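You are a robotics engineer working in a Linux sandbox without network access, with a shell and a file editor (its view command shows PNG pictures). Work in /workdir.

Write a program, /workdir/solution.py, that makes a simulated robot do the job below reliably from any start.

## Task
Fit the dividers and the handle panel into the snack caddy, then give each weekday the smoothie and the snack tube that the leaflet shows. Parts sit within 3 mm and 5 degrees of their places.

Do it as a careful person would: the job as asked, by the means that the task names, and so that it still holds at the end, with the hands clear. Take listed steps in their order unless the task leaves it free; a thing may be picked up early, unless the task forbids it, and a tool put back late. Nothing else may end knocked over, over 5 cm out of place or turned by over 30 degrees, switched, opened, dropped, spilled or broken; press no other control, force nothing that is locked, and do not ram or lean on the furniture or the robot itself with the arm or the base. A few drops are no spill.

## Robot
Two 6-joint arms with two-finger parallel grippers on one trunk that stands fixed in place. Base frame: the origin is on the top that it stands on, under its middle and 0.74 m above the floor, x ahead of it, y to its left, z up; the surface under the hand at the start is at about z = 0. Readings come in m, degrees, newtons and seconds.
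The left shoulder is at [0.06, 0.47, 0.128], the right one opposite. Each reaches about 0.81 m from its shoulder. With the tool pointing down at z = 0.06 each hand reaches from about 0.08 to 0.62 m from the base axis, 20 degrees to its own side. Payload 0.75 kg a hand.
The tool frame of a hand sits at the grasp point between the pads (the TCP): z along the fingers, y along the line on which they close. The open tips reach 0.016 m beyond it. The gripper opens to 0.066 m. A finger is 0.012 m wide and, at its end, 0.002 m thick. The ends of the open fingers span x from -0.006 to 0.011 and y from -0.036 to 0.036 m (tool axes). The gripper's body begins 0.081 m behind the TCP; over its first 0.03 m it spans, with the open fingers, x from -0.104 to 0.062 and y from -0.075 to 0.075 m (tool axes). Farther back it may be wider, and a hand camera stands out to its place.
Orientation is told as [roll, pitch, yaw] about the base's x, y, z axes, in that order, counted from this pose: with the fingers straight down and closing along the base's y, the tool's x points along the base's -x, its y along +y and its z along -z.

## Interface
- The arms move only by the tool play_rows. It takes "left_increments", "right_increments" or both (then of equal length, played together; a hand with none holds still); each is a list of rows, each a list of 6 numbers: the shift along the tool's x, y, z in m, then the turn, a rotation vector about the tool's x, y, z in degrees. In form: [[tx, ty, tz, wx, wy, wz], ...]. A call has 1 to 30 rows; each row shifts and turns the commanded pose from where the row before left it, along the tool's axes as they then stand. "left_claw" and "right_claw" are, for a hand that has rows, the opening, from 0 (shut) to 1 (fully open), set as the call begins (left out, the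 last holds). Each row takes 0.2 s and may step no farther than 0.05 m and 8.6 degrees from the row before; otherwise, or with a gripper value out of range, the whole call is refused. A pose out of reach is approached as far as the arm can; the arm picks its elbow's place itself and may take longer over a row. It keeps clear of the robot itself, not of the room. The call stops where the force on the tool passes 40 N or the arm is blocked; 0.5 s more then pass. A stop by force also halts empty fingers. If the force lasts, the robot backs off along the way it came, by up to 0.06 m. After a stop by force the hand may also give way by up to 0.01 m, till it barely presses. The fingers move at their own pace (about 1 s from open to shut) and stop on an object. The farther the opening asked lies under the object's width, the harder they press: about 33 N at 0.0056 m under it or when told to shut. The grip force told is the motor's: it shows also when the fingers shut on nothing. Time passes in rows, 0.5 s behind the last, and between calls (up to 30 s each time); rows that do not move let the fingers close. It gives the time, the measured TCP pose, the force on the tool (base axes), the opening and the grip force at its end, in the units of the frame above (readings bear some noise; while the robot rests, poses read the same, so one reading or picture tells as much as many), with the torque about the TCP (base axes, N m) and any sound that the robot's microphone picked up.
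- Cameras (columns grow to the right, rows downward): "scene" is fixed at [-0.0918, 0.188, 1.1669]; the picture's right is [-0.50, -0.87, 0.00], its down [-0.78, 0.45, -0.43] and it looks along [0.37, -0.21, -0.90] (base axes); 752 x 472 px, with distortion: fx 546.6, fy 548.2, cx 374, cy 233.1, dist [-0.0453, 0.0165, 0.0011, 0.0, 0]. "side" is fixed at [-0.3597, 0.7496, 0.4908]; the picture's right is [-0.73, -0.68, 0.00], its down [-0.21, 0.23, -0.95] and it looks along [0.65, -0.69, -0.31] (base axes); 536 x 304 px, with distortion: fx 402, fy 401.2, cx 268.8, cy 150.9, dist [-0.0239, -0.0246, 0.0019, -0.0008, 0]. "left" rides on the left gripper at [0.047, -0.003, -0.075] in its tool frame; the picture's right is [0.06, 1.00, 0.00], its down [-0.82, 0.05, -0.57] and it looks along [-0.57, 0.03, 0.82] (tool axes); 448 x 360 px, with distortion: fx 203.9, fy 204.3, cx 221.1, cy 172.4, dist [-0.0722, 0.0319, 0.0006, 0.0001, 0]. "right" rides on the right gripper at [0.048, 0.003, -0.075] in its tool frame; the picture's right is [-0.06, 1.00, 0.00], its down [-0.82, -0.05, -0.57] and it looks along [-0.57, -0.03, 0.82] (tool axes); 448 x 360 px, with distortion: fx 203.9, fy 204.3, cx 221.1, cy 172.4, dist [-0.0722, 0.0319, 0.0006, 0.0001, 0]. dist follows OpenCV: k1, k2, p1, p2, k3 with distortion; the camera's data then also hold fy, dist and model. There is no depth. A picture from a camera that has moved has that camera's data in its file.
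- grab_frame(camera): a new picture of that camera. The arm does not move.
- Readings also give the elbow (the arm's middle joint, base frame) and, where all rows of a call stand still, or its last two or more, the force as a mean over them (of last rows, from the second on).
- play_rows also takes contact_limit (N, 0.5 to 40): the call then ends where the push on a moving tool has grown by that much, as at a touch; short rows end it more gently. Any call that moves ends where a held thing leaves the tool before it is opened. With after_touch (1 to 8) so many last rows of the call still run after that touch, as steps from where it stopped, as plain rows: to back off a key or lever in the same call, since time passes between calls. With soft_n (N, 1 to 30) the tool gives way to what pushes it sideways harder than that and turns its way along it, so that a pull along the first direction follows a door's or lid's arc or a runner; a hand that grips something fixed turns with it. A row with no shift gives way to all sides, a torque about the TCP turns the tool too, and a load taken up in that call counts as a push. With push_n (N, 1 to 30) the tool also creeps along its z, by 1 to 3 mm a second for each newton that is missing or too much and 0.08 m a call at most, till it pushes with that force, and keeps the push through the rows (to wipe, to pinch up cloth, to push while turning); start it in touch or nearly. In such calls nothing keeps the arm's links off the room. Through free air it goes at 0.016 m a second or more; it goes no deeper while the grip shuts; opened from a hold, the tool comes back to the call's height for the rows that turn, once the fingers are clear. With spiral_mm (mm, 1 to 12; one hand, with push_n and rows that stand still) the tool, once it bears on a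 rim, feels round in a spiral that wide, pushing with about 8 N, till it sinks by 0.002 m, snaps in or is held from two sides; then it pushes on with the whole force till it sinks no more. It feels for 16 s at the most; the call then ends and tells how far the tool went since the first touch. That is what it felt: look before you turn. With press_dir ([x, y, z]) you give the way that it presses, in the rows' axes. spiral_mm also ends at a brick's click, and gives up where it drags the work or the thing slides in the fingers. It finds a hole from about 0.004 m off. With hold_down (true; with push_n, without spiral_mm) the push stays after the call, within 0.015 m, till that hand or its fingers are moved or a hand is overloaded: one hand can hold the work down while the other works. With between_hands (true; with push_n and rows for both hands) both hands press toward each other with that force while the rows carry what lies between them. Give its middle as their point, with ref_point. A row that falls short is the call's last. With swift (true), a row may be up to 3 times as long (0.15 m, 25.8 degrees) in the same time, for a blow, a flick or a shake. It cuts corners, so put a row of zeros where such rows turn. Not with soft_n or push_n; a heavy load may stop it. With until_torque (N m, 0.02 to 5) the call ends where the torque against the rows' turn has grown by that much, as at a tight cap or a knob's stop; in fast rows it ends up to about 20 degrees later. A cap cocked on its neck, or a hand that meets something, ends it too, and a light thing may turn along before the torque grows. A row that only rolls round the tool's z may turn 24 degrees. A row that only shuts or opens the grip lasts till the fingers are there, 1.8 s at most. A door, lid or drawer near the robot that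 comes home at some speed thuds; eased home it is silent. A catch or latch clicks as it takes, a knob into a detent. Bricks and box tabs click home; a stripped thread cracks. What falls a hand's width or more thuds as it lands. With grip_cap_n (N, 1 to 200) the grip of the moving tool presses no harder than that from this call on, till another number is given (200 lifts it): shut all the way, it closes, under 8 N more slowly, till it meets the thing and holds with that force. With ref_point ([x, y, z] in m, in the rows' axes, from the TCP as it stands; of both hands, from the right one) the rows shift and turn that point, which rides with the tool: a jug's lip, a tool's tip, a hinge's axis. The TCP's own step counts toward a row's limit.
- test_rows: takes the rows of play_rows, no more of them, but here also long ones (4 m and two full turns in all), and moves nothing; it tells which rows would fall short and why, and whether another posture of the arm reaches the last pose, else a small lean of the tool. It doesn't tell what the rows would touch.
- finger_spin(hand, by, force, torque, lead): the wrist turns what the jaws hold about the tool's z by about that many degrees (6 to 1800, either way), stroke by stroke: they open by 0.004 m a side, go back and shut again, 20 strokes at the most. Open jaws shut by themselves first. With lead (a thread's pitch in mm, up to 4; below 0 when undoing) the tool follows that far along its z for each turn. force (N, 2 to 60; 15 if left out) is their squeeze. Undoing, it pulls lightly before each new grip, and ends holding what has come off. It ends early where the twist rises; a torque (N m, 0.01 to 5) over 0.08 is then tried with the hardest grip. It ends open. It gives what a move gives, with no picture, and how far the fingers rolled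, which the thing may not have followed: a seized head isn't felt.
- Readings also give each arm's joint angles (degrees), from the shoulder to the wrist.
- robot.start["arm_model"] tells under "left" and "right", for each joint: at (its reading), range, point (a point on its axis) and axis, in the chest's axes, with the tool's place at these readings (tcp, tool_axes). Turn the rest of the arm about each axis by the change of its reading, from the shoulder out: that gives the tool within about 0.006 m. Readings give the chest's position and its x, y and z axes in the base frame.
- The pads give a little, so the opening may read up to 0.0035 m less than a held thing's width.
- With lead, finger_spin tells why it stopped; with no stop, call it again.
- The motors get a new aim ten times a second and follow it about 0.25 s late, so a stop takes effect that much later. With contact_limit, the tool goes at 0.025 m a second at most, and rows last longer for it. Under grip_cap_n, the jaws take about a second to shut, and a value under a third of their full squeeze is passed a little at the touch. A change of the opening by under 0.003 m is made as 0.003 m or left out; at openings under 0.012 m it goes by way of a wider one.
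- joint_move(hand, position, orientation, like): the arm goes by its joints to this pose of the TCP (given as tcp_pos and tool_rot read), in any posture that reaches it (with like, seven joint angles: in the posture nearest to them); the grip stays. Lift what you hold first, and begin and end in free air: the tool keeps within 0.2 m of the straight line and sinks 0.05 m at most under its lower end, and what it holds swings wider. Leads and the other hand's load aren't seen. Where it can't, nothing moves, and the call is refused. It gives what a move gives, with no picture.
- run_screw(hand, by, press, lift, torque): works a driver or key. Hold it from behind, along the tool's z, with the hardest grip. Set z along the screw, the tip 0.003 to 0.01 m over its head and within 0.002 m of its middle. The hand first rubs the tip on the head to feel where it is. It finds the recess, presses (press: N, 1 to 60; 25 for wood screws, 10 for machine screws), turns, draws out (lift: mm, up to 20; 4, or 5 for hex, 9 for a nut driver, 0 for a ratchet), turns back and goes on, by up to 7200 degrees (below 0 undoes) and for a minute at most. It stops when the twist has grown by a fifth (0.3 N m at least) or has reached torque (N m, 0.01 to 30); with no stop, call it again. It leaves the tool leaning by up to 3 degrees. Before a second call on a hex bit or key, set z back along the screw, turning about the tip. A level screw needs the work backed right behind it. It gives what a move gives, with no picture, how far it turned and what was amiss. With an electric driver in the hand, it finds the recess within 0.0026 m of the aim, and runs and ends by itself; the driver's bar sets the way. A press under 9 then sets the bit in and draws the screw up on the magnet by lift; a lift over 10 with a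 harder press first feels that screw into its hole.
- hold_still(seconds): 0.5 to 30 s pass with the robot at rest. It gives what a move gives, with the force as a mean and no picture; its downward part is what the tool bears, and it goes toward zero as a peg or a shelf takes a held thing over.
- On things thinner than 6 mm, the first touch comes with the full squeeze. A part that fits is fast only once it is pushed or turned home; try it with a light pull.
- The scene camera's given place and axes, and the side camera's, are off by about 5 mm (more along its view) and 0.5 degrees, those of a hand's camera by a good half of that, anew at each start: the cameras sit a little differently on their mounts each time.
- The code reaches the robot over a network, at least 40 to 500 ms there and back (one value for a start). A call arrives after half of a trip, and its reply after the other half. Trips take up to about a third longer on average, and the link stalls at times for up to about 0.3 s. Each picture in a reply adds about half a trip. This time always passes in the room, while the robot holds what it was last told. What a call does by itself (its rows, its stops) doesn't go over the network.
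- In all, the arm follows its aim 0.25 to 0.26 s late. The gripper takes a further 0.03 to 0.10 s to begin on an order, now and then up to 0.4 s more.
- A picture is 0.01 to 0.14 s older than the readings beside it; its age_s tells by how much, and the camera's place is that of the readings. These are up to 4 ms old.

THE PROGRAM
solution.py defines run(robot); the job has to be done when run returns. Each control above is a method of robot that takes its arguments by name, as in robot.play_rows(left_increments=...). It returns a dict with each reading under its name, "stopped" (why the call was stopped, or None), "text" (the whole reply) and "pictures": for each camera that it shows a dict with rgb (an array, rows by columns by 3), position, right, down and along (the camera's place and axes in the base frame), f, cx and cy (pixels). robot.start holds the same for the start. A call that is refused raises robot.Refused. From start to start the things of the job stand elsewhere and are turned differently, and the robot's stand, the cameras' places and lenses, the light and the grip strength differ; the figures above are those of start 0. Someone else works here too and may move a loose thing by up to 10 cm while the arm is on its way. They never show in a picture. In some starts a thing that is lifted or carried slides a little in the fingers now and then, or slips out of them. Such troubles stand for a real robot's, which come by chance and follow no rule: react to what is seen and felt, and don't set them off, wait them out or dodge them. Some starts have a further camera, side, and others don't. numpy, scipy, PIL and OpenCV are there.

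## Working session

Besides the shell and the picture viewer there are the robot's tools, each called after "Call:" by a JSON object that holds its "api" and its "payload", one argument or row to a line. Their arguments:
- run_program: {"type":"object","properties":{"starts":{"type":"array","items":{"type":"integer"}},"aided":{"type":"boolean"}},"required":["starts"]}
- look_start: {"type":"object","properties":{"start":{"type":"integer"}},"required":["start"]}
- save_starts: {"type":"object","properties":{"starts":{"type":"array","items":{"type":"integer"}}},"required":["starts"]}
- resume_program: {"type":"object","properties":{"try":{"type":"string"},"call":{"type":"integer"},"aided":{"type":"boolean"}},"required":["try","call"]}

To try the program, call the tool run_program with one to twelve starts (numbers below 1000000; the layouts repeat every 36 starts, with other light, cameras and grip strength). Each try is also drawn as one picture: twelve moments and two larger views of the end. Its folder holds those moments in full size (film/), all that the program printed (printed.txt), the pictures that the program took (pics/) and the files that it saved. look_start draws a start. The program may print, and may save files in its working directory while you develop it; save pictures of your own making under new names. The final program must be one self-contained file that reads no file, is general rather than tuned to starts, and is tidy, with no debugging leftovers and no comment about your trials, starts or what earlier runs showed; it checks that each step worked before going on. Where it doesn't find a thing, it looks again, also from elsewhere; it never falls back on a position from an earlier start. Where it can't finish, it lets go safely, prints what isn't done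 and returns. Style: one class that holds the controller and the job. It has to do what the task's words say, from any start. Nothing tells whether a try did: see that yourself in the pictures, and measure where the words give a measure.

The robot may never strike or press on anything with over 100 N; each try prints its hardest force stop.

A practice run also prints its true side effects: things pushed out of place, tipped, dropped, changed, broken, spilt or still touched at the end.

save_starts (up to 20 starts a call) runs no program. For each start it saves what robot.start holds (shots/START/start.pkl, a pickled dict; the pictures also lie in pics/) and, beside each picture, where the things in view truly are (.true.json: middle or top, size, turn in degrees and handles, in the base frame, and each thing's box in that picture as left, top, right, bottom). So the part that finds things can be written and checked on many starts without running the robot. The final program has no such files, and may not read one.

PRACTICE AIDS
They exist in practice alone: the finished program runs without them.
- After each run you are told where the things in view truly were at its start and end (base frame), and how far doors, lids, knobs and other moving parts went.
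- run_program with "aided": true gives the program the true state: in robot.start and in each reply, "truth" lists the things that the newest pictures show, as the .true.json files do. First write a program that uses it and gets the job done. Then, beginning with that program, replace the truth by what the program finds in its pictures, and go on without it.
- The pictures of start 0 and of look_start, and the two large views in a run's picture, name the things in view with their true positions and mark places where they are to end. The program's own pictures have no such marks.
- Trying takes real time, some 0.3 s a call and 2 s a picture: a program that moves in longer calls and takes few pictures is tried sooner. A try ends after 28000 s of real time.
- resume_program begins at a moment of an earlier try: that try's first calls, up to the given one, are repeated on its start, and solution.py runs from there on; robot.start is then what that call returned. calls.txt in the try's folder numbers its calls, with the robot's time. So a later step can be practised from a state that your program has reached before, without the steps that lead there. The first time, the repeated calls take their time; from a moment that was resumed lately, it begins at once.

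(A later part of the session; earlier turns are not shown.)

View /workdir/v/g0.png

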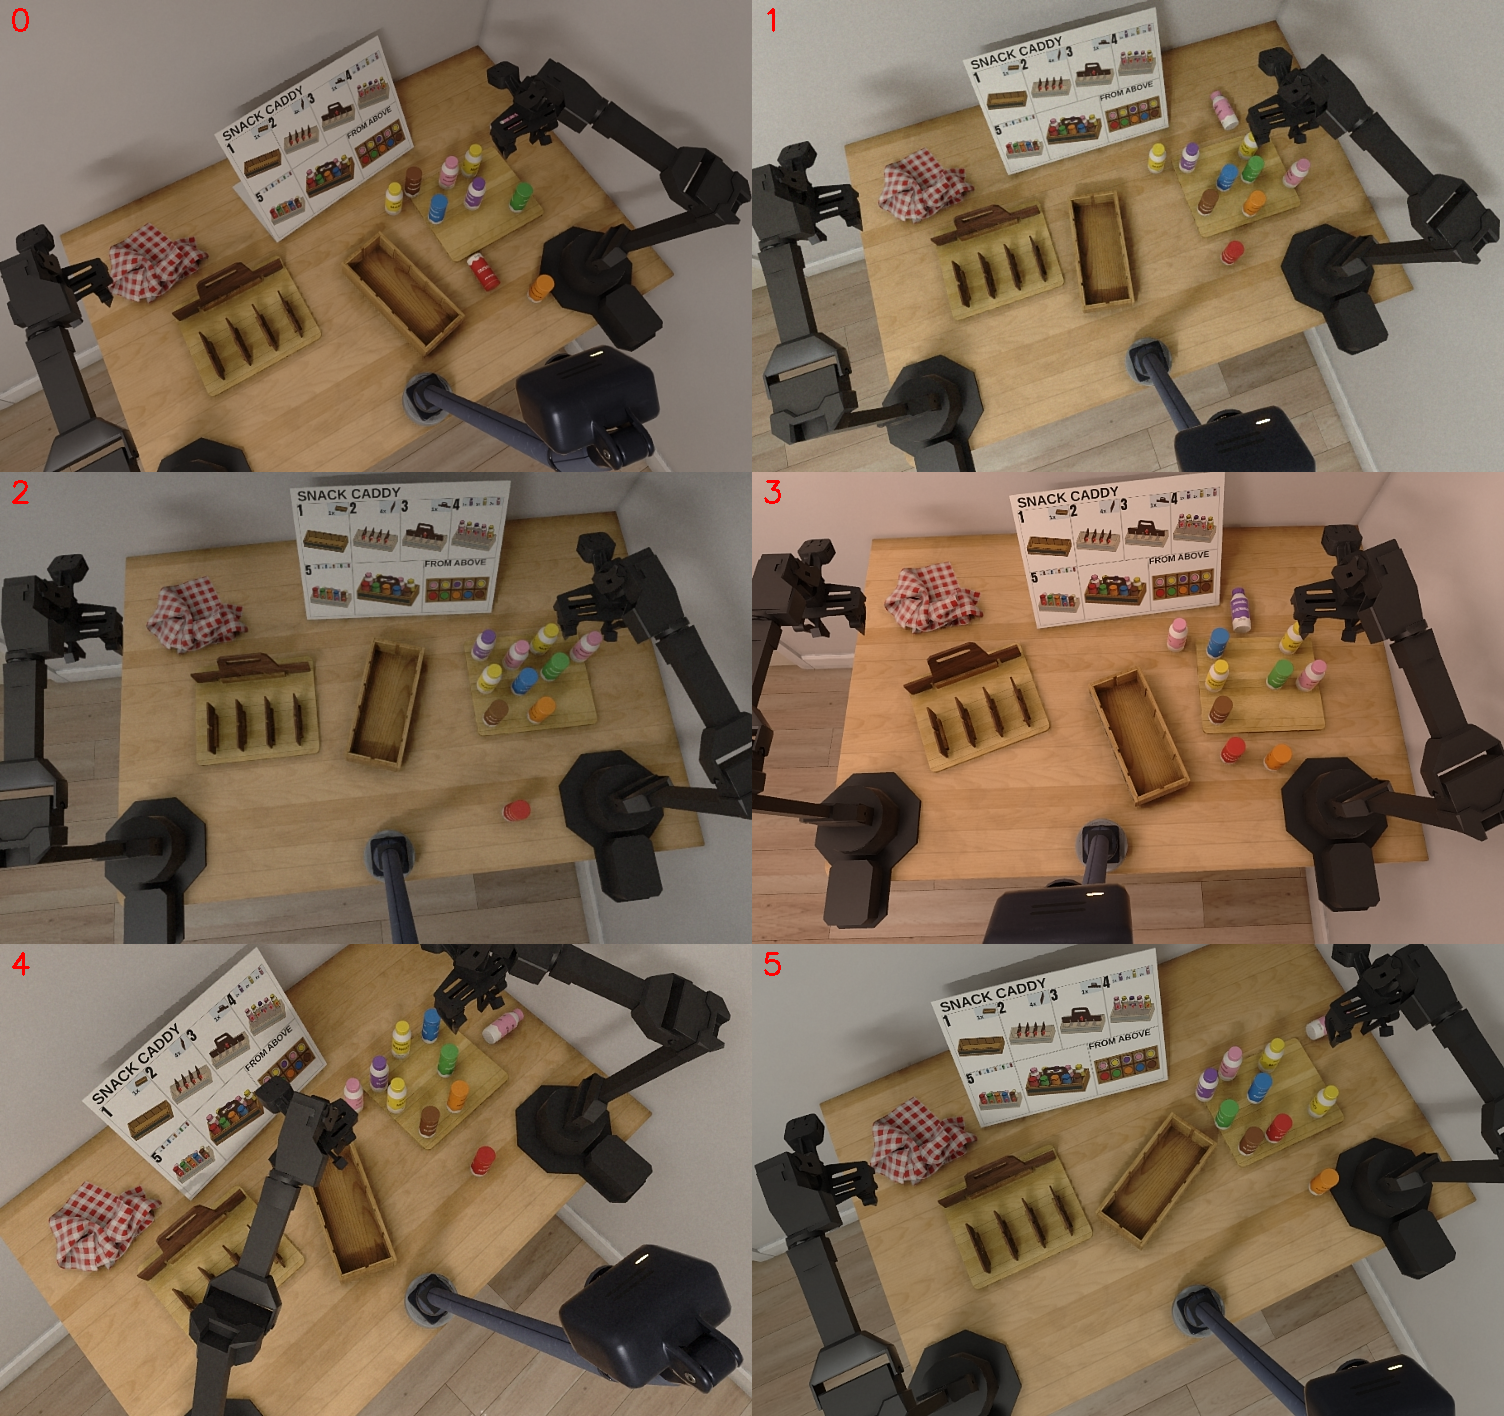

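View /workdir/v/g3.png

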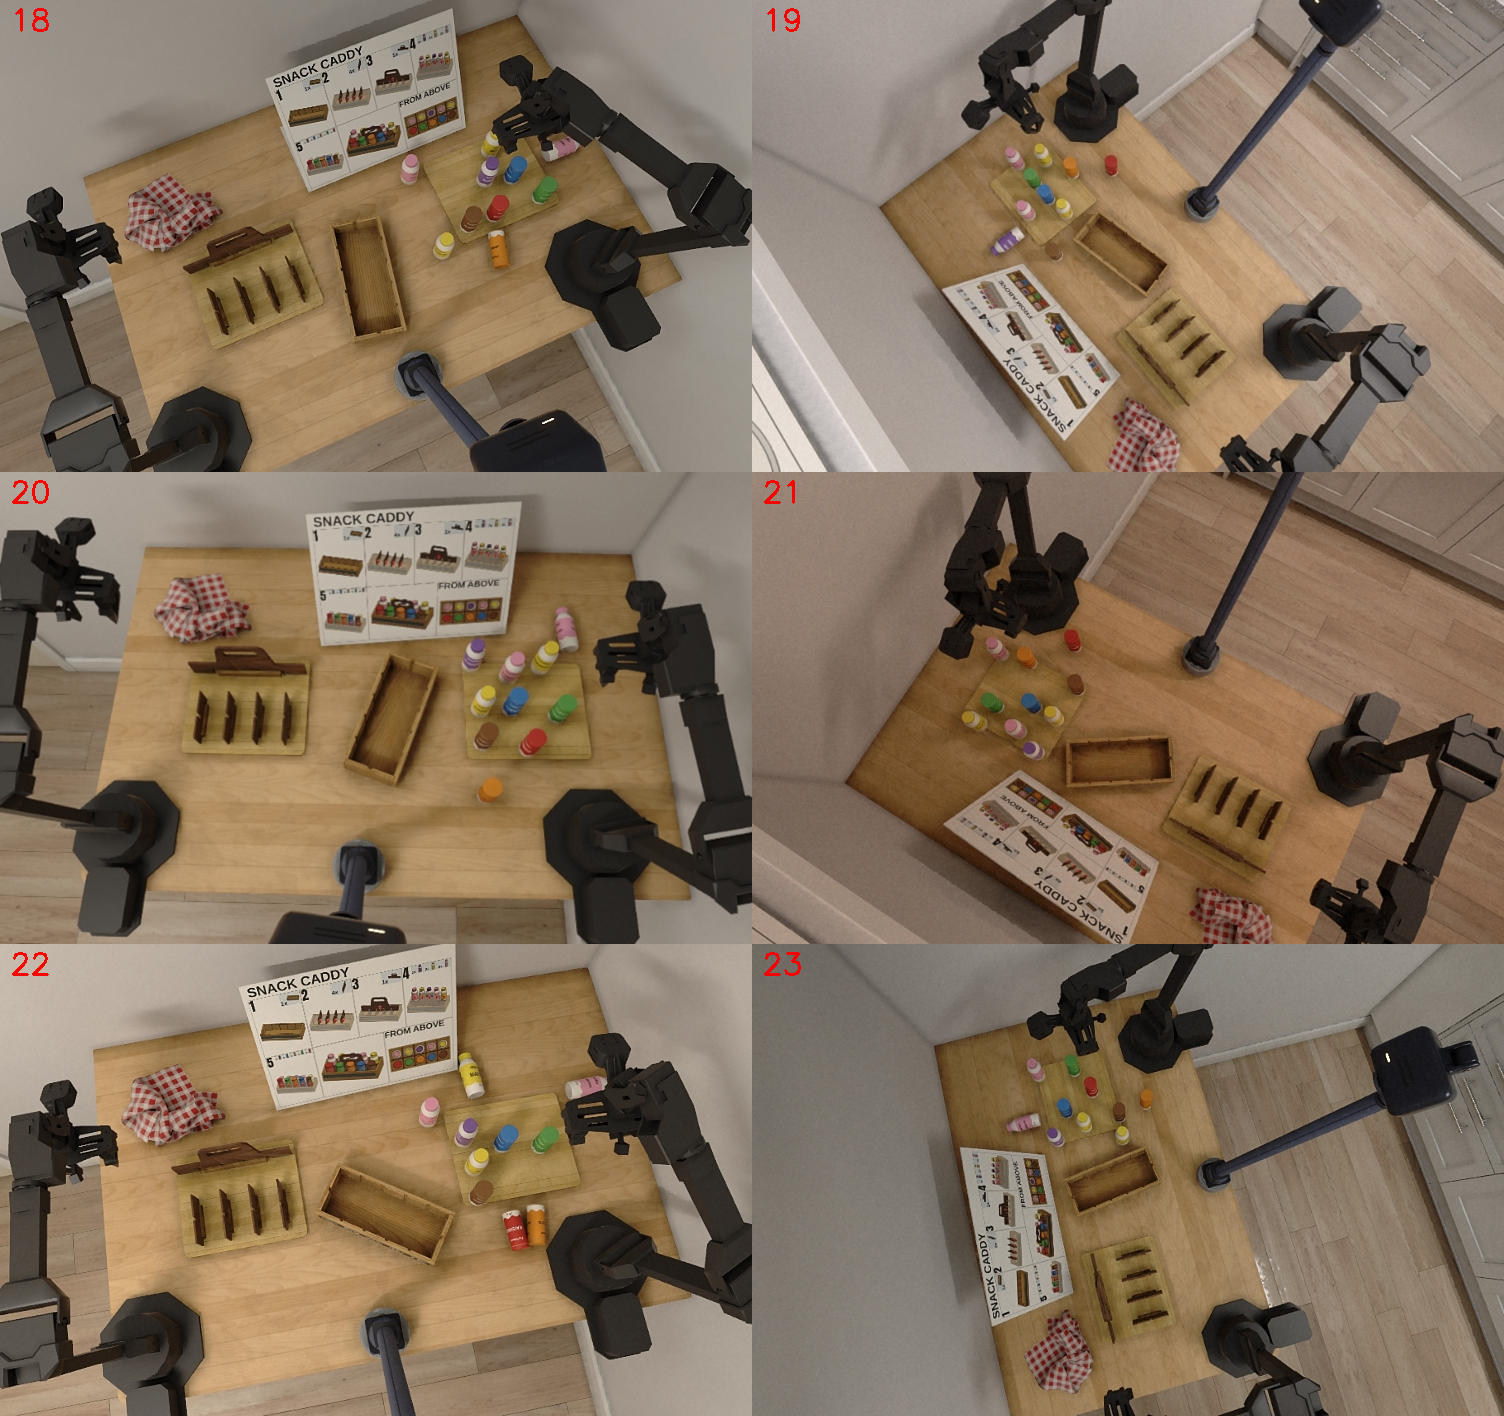

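```bash
cd /workdir; python3 - <<'E'
import json,pickle,os
import numpy as np
for s in range(36):
    t=json.load(open(f'shots/{s}/pics/000_scene.true.json'))['things']
    o=[]
    for x in t:
        if 'smoothie' in x['name'] or 'tube' in x['name']:
            if x['tilt']>5: o.append(f"{x['name'][:5]}{'S' if 'smoo' in x['name'] else 'T'} {x['centre']} y{x['yaw']:.0f} t{x['tilt']}")
    P=np.array([x['centre'] for x in t if 'smoothie' in x['name'] or 'tube' in x['name']])
    D=np.linalg.norm(P[:,None,:2]-P[None,:,:2],axis=2)+np.eye(len(P))
    print(s,'mind %.3f'%D.min(),'x',P[:,0].min(),P[:,0].max(),'y',P[:,1].min(),P[:,1].max(),o)
import collections
print(collections.Counter((x['name'],tuple(x['size'])) for s in range(36) for x in json.load(open(f'shots/{s}/pics/000_scene.true.json'))['things']))
E
```

```text
0 mind 0.063 x 0.071 0.478 y -0.554 -0.169 ['strawS [0.478, -0.554, 0.02] y3 t90', 'raisiT [0.171, -0.257, 0.018] y-91 t90']
1 mind 0.064 x 0.162 0.52 y -0.476 -0.177 ['strawS [0.52, -0.391, 0.02] y93 t90']
2 mind 0.059 x 0.058 0.408 y -0.467 -0.249 []
3 mind 0.066 x 0.157 0.507 y -0.447 -0.173 ['bluebS [0.507, -0.323, 0.019] y-91 t90']
4 mind 0.063 x 0.124 0.436 y -0.559 -0.178 ['strawS [0.321, -0.559, 0.019] y176 t90']
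5 mind 0.066 x 0.12 0.437 y -0.558 -0.224 ['strawS [0.437, -0.558, 0.019] y3 t90']
6 mind 0.072 x 0.173 0.418 y -0.553 -0.169 ['strawS [0.331, -0.553, 0.019] y-2 t90']
7 mind 0.057 x 0.116 0.466 y -0.451 -0.153 ['bluebS [0.466, -0.153, 0.019] y175 t90']
8 mind 0.052 x 0.065 0.426 y -0.55 -0.171 ['strawS [0.345, -0.55, 0.02] y-179 t90']
9 mind 0.064 x 0.034 0.358 y -0.555 -0.249 ['strawS [0.199, -0.555, 0.019] y178 t90']
10 mind 0.069 x 0.102 0.514 y -0.563 -0.14 ['bluebS [0.37, -0.14, 0.02] y-178 t90', 'strawS [0.427, -0.563, 0.019] y3 t90', 'mangoS [0.514, -0.312, 0.019] y89 t90']
11 mind 0.065 x 0.043 0.39 y -0.454 -0.177 []
12 mind 0.066 x 0.102 0.408 y -0.555 -0.226 ['strawS [0.402, -0.555, 0.02] y3 t90']
13 mind 0.063 x 0.085 0.442 y -0.467 -0.176 ['almonT [0.172, -0.238, 0.018] y-87 t90']
14 mind 0.066 x 0.094 0.437 y -0.549 -0.232 ['strawS [0.429, -0.549, 0.019] y2 t90']
15 mind 0.066 x 0.097 0.429 y -0.469 -0.179 []
16 mind 0.066 x 0.07 0.422 y -0.447 -0.186 []
17 mind 0.066 x 0.106 0.42 y -0.467 -0.17 []
18 mind 0.064 x 0.178 0.426 y -0.55 -0.168 ['strawS [0.343, -0.55, 0.02] y0 t90', 'apricT [0.178, -0.286, 0.018] y74 t90']
19 mind 0.066 x 0.129 0.507 y -0.464 -0.169 ['bluebS [0.507, -0.29, 0.02] y-92 t90']
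20 mind 0.066 x 0.147 0.524 y -0.453 -0.234 ['strawS [0.524, -0.453, 0.019] y94 t90']
21 mind 0.062 x 0.135 0.442 y -0.471 -0.241 []
22 mind 0.046 x 0.153 0.513 y -0.554 -0.181 ['strawS [0.438, -0.554, 0.019] y2 t90', 'mangoS [0.513, -0.295, 0.02] y-87 t90', 'raisiT [0.153, -0.31, 0.018] y92 t90', 'apricT [0.157, -0.356, 0.018] y-104 t90']
23 mind 0.069 x 0.135 0.515 y -0.446 -0.183 ['strawS [0.515, -0.306, 0.019] y91 t90']
24 mind 0.066 x 0.115 0.445 y -0.475 -0.15 ['pistaT [0.445, -0.15, 0.018] y-11 t90']
25 mind 0.073 x 0.108 0.451 y -0.555 -0.169 ['strawS [0.311, -0.555, 0.019] y1 t90']
26 mind 0.057 x 0.143 0.508 y -0.462 -0.182 ['mangoS [0.508, -0.39, 0.02] y-91 t90']
27 mind 0.064 x 0.132 0.515 y -0.559 -0.175 ['strawS [0.364, -0.559, 0.019] y-4 t90', 'mangoS [0.515, -0.422, 0.019] y89 t90']
28 mind 0.066 x 0.168 0.422 y -0.458 -0.25 []
29 mind 0.066 x 0.057 0.438 y -0.559 -0.183 ['strawS [0.355, -0.559, 0.019] y-4 t90']
30 mind 0.066 x 0.137 0.434 y -0.552 -0.181 ['strawS [0.253, -0.552, 0.019] y176 t90']
31 mind 0.073 x 0.07 0.437 y -0.444 -0.17 []
32 mind 0.056 x 0.097 0.513 y -0.546 -0.092 ['strawS [0.235, -0.546, 0.02] y-3 t90', 'mangoS [0.513, -0.378, 0.02] y89 t90']
33 mind 0.061 x 0.136 0.44 y -0.562 -0.174 ['strawS [0.325, -0.562, 0.019] y175 t90']
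34 mind 0.066 x 0.09 0.442 y -0.547 -0.223 ['strawS [0.411, -0.547, 0.02] y-1 t90']
35 mind 0.066 x 0.176 0.42 y -0.548 -0.231 ['strawS [0.335, -0.548, 0.019] y175 t90']
Counter({('divider', (0.103, 0.004, 0.049)): 144, ('strawberry smoothie', (0.039, 0.039, 0.1)): 72, ('mango smoothie', (0.039, 0.039, 0.1)): 72, ('snack caddy', (0.264, 0.116, 0.056)): 36, ('handle panel', (0.25, 0.006, 0.125)): 36, ('blueberry smoothie', (0.039, 0.039, 0.1)): 36, ('raisin tube', (0.037, 0.037, 0.082)): 36, ('pistachio tube', (0.037, 0.037, 0.082)): 36, ('apricot tube', (0.037, 0.037, 0.082)): 36, ('cashew tube', (0.037, 0.037, 0.082)): 36, ('almond tube', (0.037, 0.037, 0.082)): 36})
```

```bash
cd /workdir; cat > solution.py <<'E'
import numpy as np, pickle, time
from scipy.spatial.transform import Rotation as Rot
D0=np.diag([-1.,1,-1])
def Rof(rpy): return Rot.from_euler('xyz',rpy,degrees=True).as_matrix()@D0
def run(robot):
    log=[]
    r=robot.start
    print(r.keys())
    print([a for a in dir(robot) if not a.startswith('_')])
    def rows(p0,R0,p1,R1,sp=0.03,sa=7):
        rv=Rot.from_matrix(R0.T@R1).as_rotvec()
        n=int(max(1,np.ceil(np.linalg.norm(p1-p0)/sp),np.ceil(np.degrees(np.linalg.norm(rv))/sa)))
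        out=[];R=R0
        for i in range(n):
            out.append(list(R.T@(p1-p0)/n)+list(np.degrees(rv)/n)); R=R@Rot.from_rotvec(rv/n).as_matrix()
        return out
    cmd={h:(np.array(r[h+'_tcp_pos']),Rof(r[h+'_tool_rot'])) for h in('left','right')}
    def go(h,p,rpy,**k):
        p=np.array(p,float);R=Rof(rpy)
        t=time.time()
        r=robot.play_rows(**{h+'_increments':rows(*cmd[h],p,R)},**k)
        cmd[h]=(p,R)
        print('GO',h,p,rpy,'->',r[h+'_tcp_pos'],r[h+'_tool_rot'],r[h+'_wrist_force'],r['time_s'],r['stopped'],list(r.get('pictures',{})),'%.1fs'%(time.time()-t))
        return r
    def snap(c):
        t=time.time()
        r=robot.grab_frame(camera=c); log.append(r); print('snap',c,'%.1fs'%(time.time()-t),r.get('time_s'));return r
    r=go('left',[0.29,0.3,0.22],[0,0,0]); print(r['text']); print(r.keys())
    r=snap('left'); print(r['text']); print(r.keys())
    for i in range(3):
        r=robot.play_rows(left_increments=[[0]*6]); print(r['left_tcp_pos'],r['left_tool_rot'],r['time_s'])
    go('left',[0.29,0.28,0.12],[0,0,0]); snap('left')
    go('left',[0.25,0.28,0.2],[0,0,0]);
    go('left',[0.25,0.28,0.16],[0,-35,0]);snap('left')
    go('left',[0.29,0.28,0.2],[0,0,-80]);snap('left')
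    go('left',[0.29,0.28,0.1],[0,0,-90]);snap('left')
    go('left',[0.29,0.28,0.2],[0,0,-80]);
    go('left',[0.22,-0.07,0.2],[0,0,-77]);snap('left')
    go('left',[0.22,-0.07,0.12],[0,0,-77]);snap('left')
    go('left',[0.21,0.0,0.08],[0,-35,-77]);snap('left')
    go('left',[0.22,-0.07,0.12],[0,0,13]);snap('left')
    go('left',[0.22,-0.07,0.07],[0,0,13]);snap('left')
    go('left',[0.25,0.25,0.25],[0,0,0]);
    go('right',[0.24,-0.15,0.2],[0,0,103]);snap('right')
    go('right',[0.235,-0.14,0.13],[0,-35,103]);snap('right')
    go('right',[0.3,-0.2,0.25],[0,0,10]);
    go('right',[0.45,-0.1,0.2],[0,-60,0]);snap('right')
    print(robot.test_rows(right_increments=[[0.3,0,0.5,0,0,0]]))
    print(robot.hold_still(seconds=1)['text'])
    pickle.dump(log,open('log.pkl','wb'))
E
```

```text
(no output)
```

Call:
{"api": "run_program", "payload": {
  "starts": [0],
  "aided": true
}}

```text
start 0: the program ran to its end; ended at 48 s after 35 calls; force stops 0; side effects: none; picture: runs/003_start0/film.png
truly, at the start (base frame, m): snack caddy middle [0.218, -0.07, 0.028], turned 13.0 degrees; divider middle [0.293, 0.342, 0.034], turned 0.0 degrees; divider middle [0.293, 0.282, 0.034], turned 0.0 degrees; divider middle [0.293, 0.222, 0.034], turned 0.0 degrees; divider middle [0.293, 0.162, 0.034], turned 0.0 degrees; handle panel middle [0.408, 0.252, 0.072], turned -90.0 degrees; strawberry smoothie middle [0.408, -0.315, 0.059], turned -105.0 degrees; mango smoothie middle [0.417, -0.169, 0.05], turned 98.0 degrees; blueberry smoothie middle [0.331, -0.337, 0.059], turned -11.0 degrees; strawberry smoothie middle [0.478, -0.554, 0.02], turned 3.0 degrees; mango smoothie middle [0.408, -0.381, 0.059], turned -69.0 degrees; raisin tube middle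 [0.171, -0.257, 0.018], turned -91.0 degrees; pistachio tube middle [0.272, -0.426, 0.05], turned -71.0 degrees; apricot tube middle [0.071, -0.334, 0.041], turned 2.0 degrees; cashew tube middle [0.342, -0.241, 0.05], turned 7.0 degrees; almond tube middle [0.432, -0.23, 0.05], turned -101.0 degrees
truly, at the end (base frame, m): snack caddy middle [0.216, -0.053, 0.028], turned 11.0 degrees; divider middle [0.293, 0.342, 0.034], turned 0.0 degrees; divider middle [0.293, 0.282, 0.034], turned 0.0 degrees; divider middle [0.293, 0.222, 0.034], turned 0.0 degrees; divider middle [0.293, 0.162, 0.034], turned 0.0 degrees; handle panel middle [0.408, 0.252, 0.072], turned -90.0 degrees; strawberry smoothie middle [0.408, -0.315, 0.059], turned -105.0 degrees; mango smoothie middle [0.417, -0.169, 0.05], turned 98.0 degrees; blueberry smoothie middle [0.331, -0.337, 0.059], turned -11.0 degrees; strawberry smoothie middle [0.478, -0.554, 0.02], turned 3.0 degrees; mango smoothie middle [0.408, -0.381, 0.059], turned -69.0 degrees; raisin tube middle [0.171, -0.257, 0.018], turned -91.0 degrees; pistachio tube middle [0.272, -0.426, 0.05], turned -71.0 degrees; apricot tube middle [0.071, -0.334, 0.041], turned 2.0 degrees; cashew tube middle [0.342, -0.241, 0.05], turned 7.0 degrees; almond tube middle [0.432, -0.23, 0.05], turned -101.0 degrees
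.293, 0.162, 0.034], 'size': [0.103, 0.004, 0.049], 'yaw': 0.0, 'tilt': 0, 'foot_top_z': [0.009, 0.058]}, {'name': 'handle panel', 'centre': [0.408, 0.252, 0.072], 'size': [0.25, 0.006, 0.125], 'yaw': -90.0, 'tilt': 0, 'foot_top_z': [0.009, 0.134]}, {'name': 'strawberry smoothie', 'centre': [0.408, -0.315, 0.059], 'size': [0.039, 0.039, 0.1], 'yaw': -105.0, 'tilt': 0, 'foot_top_z': [0.009, 0.109]}, {'name': 'mango smoothie', 'centre': [0.417, -0.169, 0.05], 'size': [0.039, 0.039, 0.1], 'yaw': 98.0, 'tilt': 0, 'foot_top_z': [0.0, 0.1]}, {'name': 'blueberry smoothie', 'centre': [0.331, -0.337, 0.059], 'size': [0.039, 0.039, 0.1], 'yaw': -11.0, 'tilt': 0, 'foot_top_z': [0.009, 0.109]}, {'name': 'strawberry smoothie', 'centre': [0.478, -0.554, 0.02], 'size': [0.039, 0.039, 0.1], 'yaw': 3.0, 'tilt': 90, 'foot_top_z': [-0.003, 0.042]}, {'name': 'mango smoothie', 'centre': [0.408, -0.381, 0.059], 'size': [0.039, 0.039, 0.1], 'yaw': -69.0, 'tilt': 0, 'foot_top_z': [0.009, 0.109]}, {'name': 'raisin tube', 'centre': [0.171, -0.257, 0.018], 'size': [0.037, 0.037, 0.082], 'yaw': -91.0, 'tilt': 90, 'foot_top_z': [-0.003, 0.04]}, {'name': 'pistachio tube', 'centre': [0.272, -0.426, 0.05], 'size': [0.037, 0.037, 0.082], 'yaw': -71.0, 'tilt': 0, 'foot_top_z': [0.009, 0.091]}, {'name': 'apricot tube', 'centre': [0.071, -0.334, 0.041], 'size': [0.037, 0.037, 0.082], 'yaw': 2.0, 'tilt': 0, 'foot_top_z': [0.0, 0.082]}, {'name': 'cashew tube', 'centre': [0.342, -0.241, 0.05], 'size': [0.037, 0.037, 0.082], 'yaw': 7.0, 'tilt': 0, 'foot_top_z': [0.009, 0.091]}, {'name': 'almond tube', 'centre': [0.432, -0.23, 0.05], 'size': [0.037, 0.037, 0.082], 'yaw': -101.0, 'tilt': 0, 'foot_top_z': [0.009, 0.091]}], 'pictures': {}}
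time_s: 48.3
left_tcp_pos: [0.2571, 0.2732, 0.2496]
left_tool_rot: [0.8, -0.3, -0.5]
left_wrist_force: [2.7, -3.9, 2.4]
left_mean force: [2.53, -3.92, 2.11]
left_ft_torque: [0.0, -0.06, 0.1]
left_opening: 0.066
left_grip_force: 0.0
left_joint angles: [45.5, -14.9, 0.0, 101.8, -0.7, 93.5, 44.9]
left_elbow: [0.0459, 0.4841, 0.4329]
right_tcp_pos: [0.4502, -0.1046, 0.1992]
right_tool_rot: [-1.3, -59.6, 0.7]
right_wrist_force: [-1.9, -3.8, 0.0]
right_mean force: [-1.92, -3.47, 0.68]
right_ft_torque: [-0.07, 0.07, -0.02]
right_opening: 0.066
right_grip_force: 0.2
right_joint angles: [59.3, 16.8, 0.0, 92.2, -65.6, 55.2, 92.2]
right_elbow: [0.1332, -0.3461, 0.3979]
chest position: [-0.0001, -0.0001, 0.1282]
chest axes: [[1.0, 0.0, 0.0], [0.0, 1.0, 0.0], [0.0, 0.0, 1.0]]
```

```bash
cd /workdir; ls runs/003_start0 runs/003_start0/pics runs/003_start0/film; cut -c1-420 runs/003_start0/printed.txt | head -90; head -8 runs/003_start0/calls.txt | cut -c1-300
```

```text
runs/003_start0:
calls.txt
film
film.png
log.pkl
pics
printed.txt
solution.py

runs/003_start0/film:
00_0s.png
01_5s.png
02_10s.png
03_10s.png
04_16s.png
05_21s.png
06_29s.png
07_34s.png
08_40s.png
09_40s.png
10_46s.png
11_48s.png

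runs/003_start0/pics:
000_left.json
000_left.png
000_right.json
000_right.png
000_scene.json
000_scene.png
000_side.json
000_side.png
002_left.json
002_left.png
008_left.json
008_left.png
011_left.json
011_left.png
014_left.json
014_left.png
017_left.json
017_left.png
021_left.json
021_left.png
023_left.json
023_left.png
025_left.json
025_left.png
028_left.json
028_left.png
030_left.json
030_left.png
034_right.json
034_right.png
037_right.json
037_right.png
041_right.json
041_right.png
dict_keys(['stopped', 'text', 'time_s', 'left_tcp_pos', 'left_tool_rot', 'left_wrist_force', 'left_ft_torque', 'left_opening', 'left_grip_force', 'left_joint angles', 'left_elbow', 'right_tcp_pos', 'right_tool_rot', 'right_wrist_force', 'right_ft_torque', 'right_opening', 'right_grip_force', 'right_joint angles', 'right_elbow', 'chest position', 'chest axes', 'truth', 'pictures', 'arm_model'])
['Refused', 'start']
GO left [0.29 0.3  0.22] [0, 0, 0] -> [0.2899, 0.3019, 0.2195] [0.7, 0.1, -0.2] [3.1, -2.3, 2.8] 2.1 None [] 1.2s
time_s: 2.1
left_tcp_pos: [0.2899, 0.3019, 0.2195]
left_tool_rot: [0.7, 0.1, -0.2]
left_wrist_force: [3.1, -2.3, 2.8]
left_ft_torque: [0.0, 0.08, 0.01]
left_opening: 0.066
left_grip_force: 0.1
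left_joint angles: [36.5, -13.7, 0.0, 106.4, -0.5, 87.8, 36.3]
left_elbow: [0.0491, 0.4779, 0.4341]
right_tcp_pos: [0.2984, -0.3744, 0.2691]
right_tool_rot: [-0.5, 0.9, 0.3]
right_wrist_force: [-0.9, -1.3, -0.4]
right_ft_torque: [0.06, -0.06, 0.04]
right_opening: 0.066
right_grip_force: 0.2
right_joint angles: [21.9, -18.2, 0.0, 101.0, -0.1, 98.2, 21.6]
right_elbow: [0.0261, -0.4839, 0.432]
left joints allow a turn about the tool's z of: [210.0, -130.0]
chest position: [-0.0001, -0.0001, 0.1282]
chest axes: [[1.0, 0.0, 0.0], [0.0, 1.0, 0.0], [0.0, 0.0, 1.0]]
dict_keys(['stopped', 'text', 'time_s', 'left_tcp_pos', 'left_tool_rot', 'left_wrist_force', 'left_ft_torque', 'left_opening', 'left_grip_force', 'left_joint angles', 'left_elbow', 'right_tcp_pos', 'right_tool_rot', 'right_wrist_force', 'right_ft_torque', 'right_opening', 'right_grip_force', 'right_joint angles', 'right_elbow', "left joints allow a turn about the tool's z of", 'chest position', 'chest axes', 'truth',
snap left 0.6s None
taken
dict_keys(['stopped', 'text', 'taken', 'truth', 'pictures'])
[0.2898, 0.302, 0.2195] [0.7, 0.0, -0.2] 3.4
[0.2898, 0.302, 0.2195] [0.7, 0.0, -0.2] 4.3
[0.2898, 0.302, 0.2195] [0.7, 0.0, -0.2] 5.2
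GO left [0.29 0.28 0.12] [0, 0, 0] -> [0.2912, 0.2837, 0.1243] [0.2, -0.7, -0.1] [0.9, 0.4, 2.4] 6.8 None [] 1.1s
snap left 0.5s None
GO left [0.25 0.28 0.2 ] [0, 0, 0] -> [0.2475, 0.2817, 0.1954] [1.2, 0.3, -0.1] [0.0, 0.6, -3.3] 8.5 None [] 0.9s
GO left [0.25 0.28 0.16] [0, -35, 0] -> [0.2508, 0.2806, 0.1594] [1.1, -34.9, -0.1] [2.0, -4.1, 0.8] 10.2 None [] 1.0s
snap left 0.6s None
GO left [0.29 0.28 0.2 ] [0, 0, -80] -> [0.2869, 0.282, 0.1959] [0.4, 0.6, -80.1] [-3.6, 1.3, -2.7] 13.9 None [] 2.1s
snap left 0.6s None
GO left [0.29 0.28 0.1 ] [0, 0, -90] -> [0.2921, 0.2803, 0.1027] [0.5, 0.4, -89.9] [0.4, -1.4, 2.1] 15.8 None [] 1.0s
snap left 0.7s None
GO left [0.29 0.28 0.2 ] [0, 0, -80] -> [0.2884, 0.2827, 0.1941] [-0.1, 1.4, -80.1] [0.6, 1.4, -2.9] 17.6 None [] 1.0s
GO left [ 0.22 -0.07  0.2 ] [0, 0, -77] -> [0.227, -0.0447, 0.1911] [0.6, 1.2, -77.2] [-1.1, 6.3, -1.6] 20.9 None [] 1.9s
snap left 0.7s None
GO left [ 0.22 -0.07  0.12] [0, 0, -77] -> [0.2269, -0.0441, 0.1008] [0.6, 2.2, -77.1] [4.4, -11.6, 1.0] 22.7 None [] 1.0s
snap left 0.5s None
GO left [0.21 0.   0.08] [0, -35, -77] -> [0.2137, 0.0262, 0.0685] [0.8, -32.9, -78.2] [1.2, -5.4, -0.7] 24.8 None [] 1.1s
snap left 0.5s None
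GO left [ 0.22 -0.07  0.12] [0, 0, 13] -> [0.2239, -0.0428, 0.112] [1.1, -0.9, 12.1] [-2.7, 9.8, -1.9] 28.6 None [] 2.3s
snap left 0.7s None
GO left [ 0.22 -0.07  0.07] [0, 0, 13] -> [0.2246, -0.0451, 0.0744] [0.0, -0.9, 12.2] [0.7, -1.6, 15.4] 30.1 None [] 0.9s
snap left 0.7s None
GO left [0.25 0.25 0.25] [0, 0, 0] -> [0.2576, 0.2729, 0.2497] [0.8, -0.3, -0.3] [2.5, -2.6, 2.5] 33.8 None [] 2.6s
GO right [ 0.24 -0.15  0.2 ] [0, 0, 103] -> [0.2412, -0.1528, 0.1988] [0.1, 0.9, 102.2] [-2.4, -5.2, -2.1] 37.5 None [] 2.5s
snap right 0.7s None
GO right [ 0.235 -0.14   0.13 ] [0, -35, 103] -> [0.2352, -0.1398, 0.1277] [0.1, -33.8, 103.5] [2.9, 4.5, 0.1] 39.6 None [] 1.2s
snap right 0.8s None
GO right [ 0.3  -0.2   0.25] [0, 0, 10] -> [0.2987, -0.2001, 0.2489] [-0.3, -0.1, 10.8] [-3.6, -3.6, -3.1] 43.5 None [] 2.3s
GO right [ 0.45 -0.1   0.2 ] [0, -60, 0] -> [0.4497, -0.1047, 0.199] [-0.9, -59.4, 0.4] [-1.2, -4.0, 0.1] 46.0 None [] 1.6s
snap right 0.7s None
{'stopped': None, 'text': 'right hand would fall short: row 1 (row 1: joint 2 at its end (1 is at the shoulder); short by 0.226 m and 0.0 degrees; no clear posture reaches the last pose from here)', 'right hand would fall short': 'row 1 (row 1: joint 2 at its end (1 is at the shoulder); short by 0.226 m and 0.0 degrees; no clear posture reaches the last pose from here)', 'truth': [{'name': 'snack caddy', 'centre': [0
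time_s: 48.3
left_tcp_pos: [0.2571, 0.2732, 0.2496]
left_tool_rot: [0.8, -0.3, -0.5]
left_wrist_force: [2.7, -3.9, 2.4]
left_mean force: [2.53, -3.92, 2.11]
left_ft_torque: [0.0, -0.06, 0.1]
left_opening: 0.066
left_grip_force: 0.0
left_joint angles: [45.5, -14.9, 0.0, 101.8, -0.7, 93.5, 44.9]
left_elbow: [0.0459, 0.4841, 0.4329]
right_tcp_pos: [0.4502, -0.1046, 0.1992]
right_tool_rot: [-1.3, -59.6, 0.7]
right_wrist_force: [-1.9, -3.8, 0.0]
right_mean force: [-1.92, -3.47, 0.68]
right_ft_torque: [-0.07, 0.07, -0.02]
right_opening: 0.066
right_grip_force: 0.2
right_joint angles: [59.3, 16.8, 0.0, 92.2, -65.6, 55.2, 92.2]
right_elbow: [0.1332, -0.3461, 0.3979]
chest position: [-0.0001, -0.0001, 0.1282]
chest axes: [[1.0, 0.0, 0.0], [0.0, 1.0, 0.0], [0.0, 0.0, 1.0]]
1 2.1 s play_rows
2 2.3 s grab_frame
3 3.4 s play_rows
4 4.3 s play_rows
5 5.2 s play_rows
6 6.8 s play_rows
7 7.0 s grab_frame
8 8.5 s play_rows
```

View /workdir/runs/003_start0/film.png

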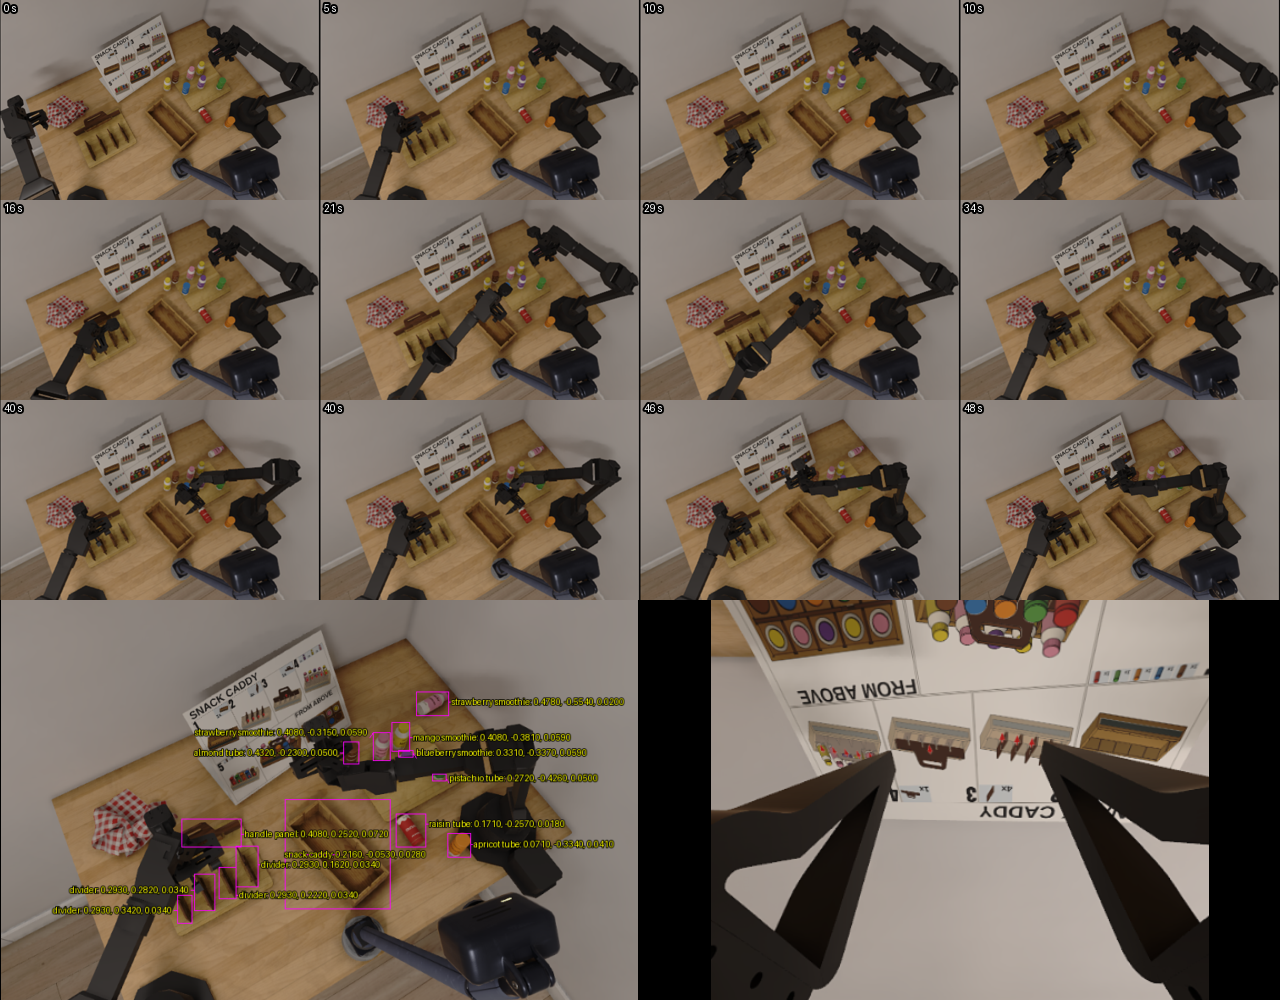

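```bash
cd /workdir; cat > mont.py <<'E'
import cv2,numpy as np,sys,os
def mont(files,out,cols=3,s=1.0,rot=False):
    ims=[]
    for f in files:
        im=cv2.imread(f) if isinstance(f,str) else f
        if rot: im=im[::-1,::-1].copy()
        if s!=1: im=cv2.resize(im,None,fx=s,fy=s,interpolation=cv2.INTER_CUBIC if s>1 else cv2.INTER_AREA)
        if isinstance(f,str): cv2.putText(im,os.path.basename(f)[:-4],(4,14),0,0.5,(0,255,255),1)
        ims.append(im)
    h=max(i.shape[0] for i in ims);w=max(i.shape[1] for i in ims)
    ims=[np.pad(i,((0,h-i.shape[0]),(0,w-i.shape[1]),(0,0))) for i in ims]
    while len(ims)%cols: ims.append(np.zeros_like(ims[0]))
    cv2.imwrite(out,np.vstack([np.hstack(ims[i:i+cols]) for i in range(0,len(ims),cols)]))
if __name__=='__main__':
    mont(sys.argv[4:],sys.argv[1],int(sys.argv[2]),float(sys.argv[3]))
E
P=runs/003_start0/pics; python3 mont.py v/a.png 3 1.1 $P/0{02,08,11,14,17,21,23,25,28,30}_left.png $P/03{4,7}_right.png
```

```text
(no output)
```

View /workdir/v/a.png

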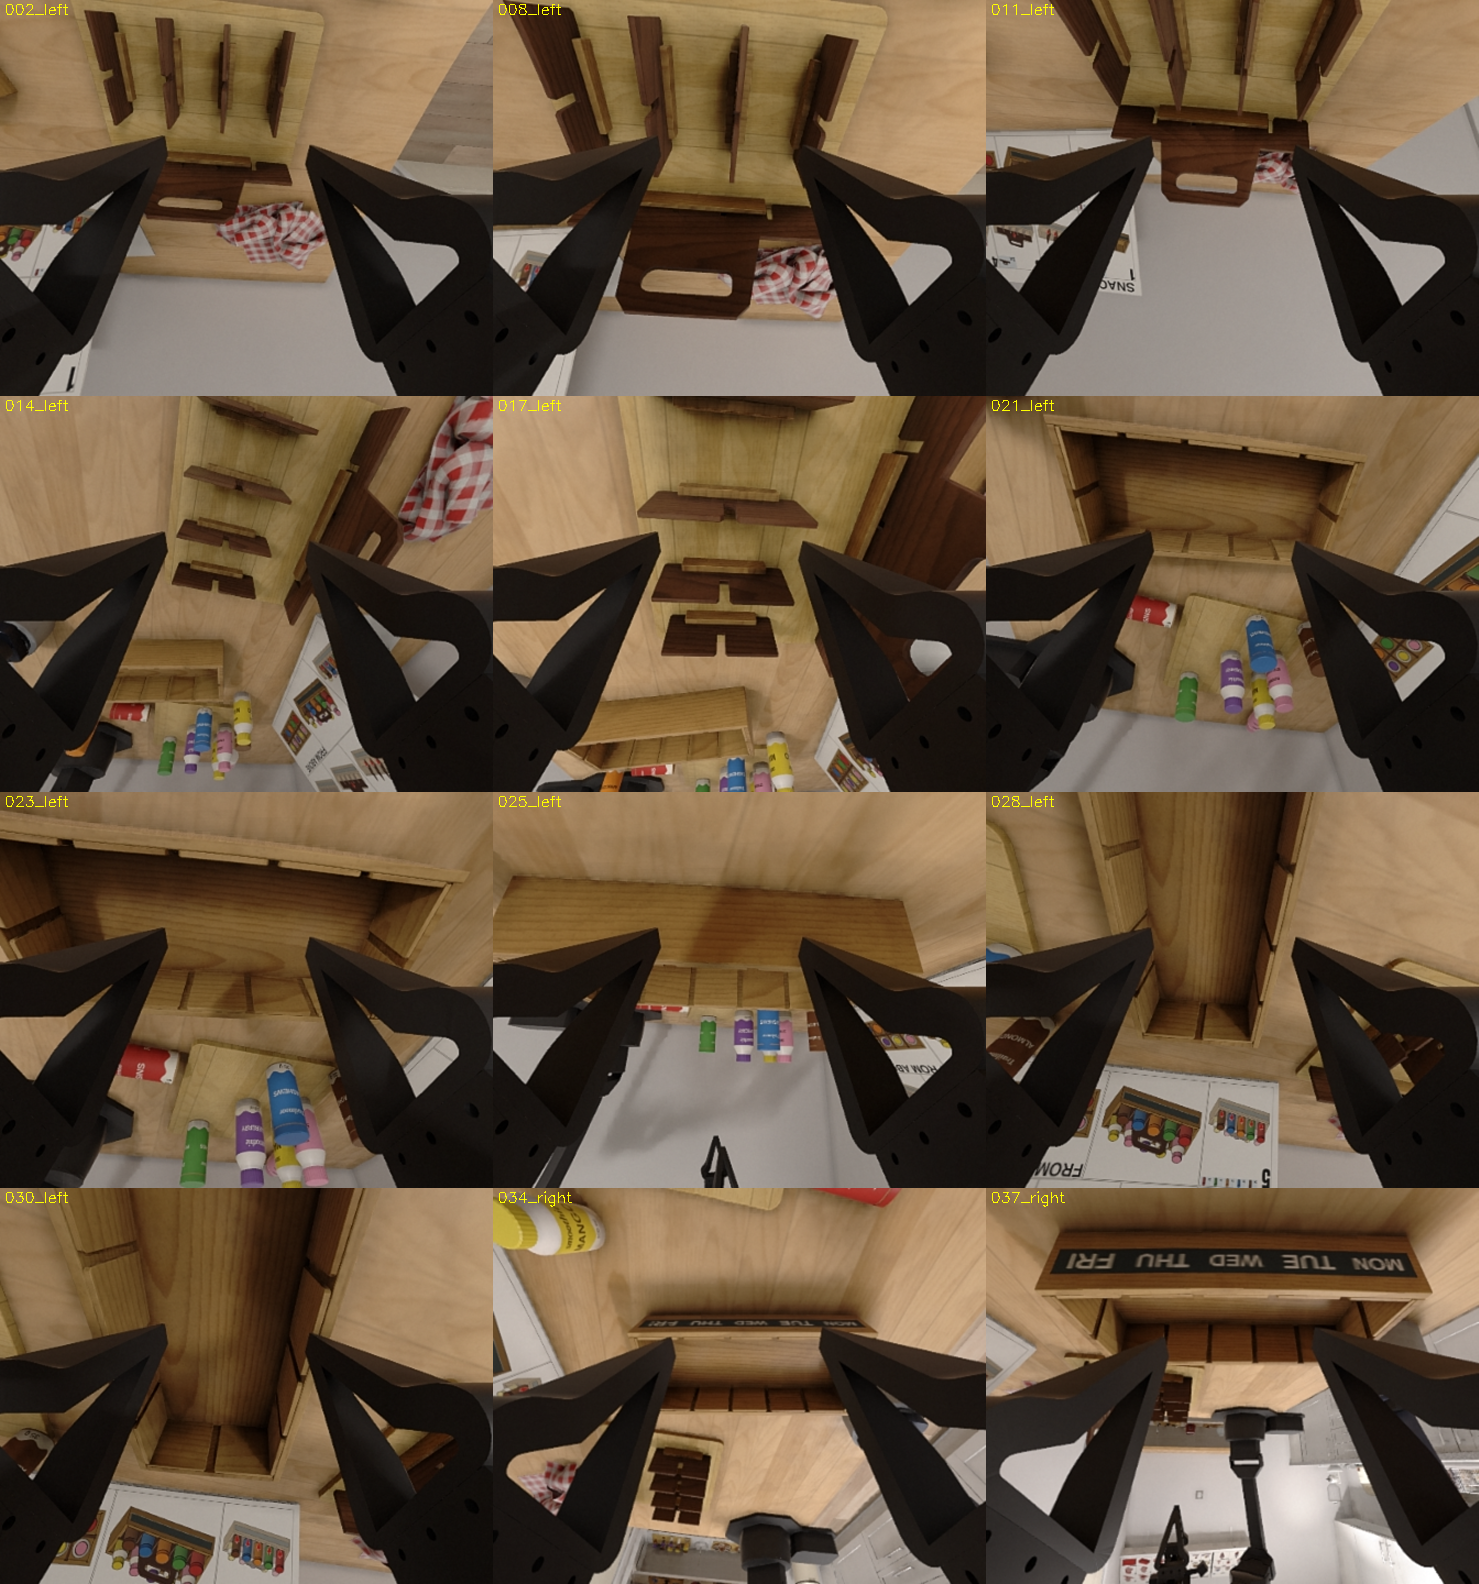

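```bash
cd /workdir; python3 - <<'E'
import cv2,numpy as np
from mont import mont
P='runs/003_start0/pics/'
def c(f,x,y,w=150,h=110):
    im=cv2.imread(P+f)[y:y+h,x:x+w]
    im=np.clip((im/255.)**0.8*1.15*255,0,255).astype(np.uint8)
    return cv2.resize(im,None,fx=5,fy=5,interpolation=cv2.INTER_CUBIC)
mont([c('023_left.png',0,20),c('023_left.png',298,50),c('023_left.png',150,130),c('030_left.png',120,170),c('017_left.png',140,140),c('008_left.png',20,0)],'v/a.png',2)
E
python3 -c "import torch" ; python3 -c "import numba"; which gcc g++ cc; pip list 2>/dev/null
```

```text
Traceback (most recent call last):
  File "<string>", line 1, in <module>
    import torch
ModuleNotFoundError: No module named 'torch'
Traceback (most recent call last):
  File "<string>", line 1, in <module>
    import numba
ModuleNotFoundError: No module named 'numba'
which: no gcc in (/usr/local/sbin:/usr/local/bin:/usr/sbin:/usr/bin:/sbin:/bin)
which: no g++ in (/usr/local/sbin:/usr/local/bin:/usr/sbin:/usr/bin:/sbin:/bin)
which: no cc in (/usr/local/sbin:/usr/local/bin:/usr/sbin:/usr/bin:/sbin:/bin)
```

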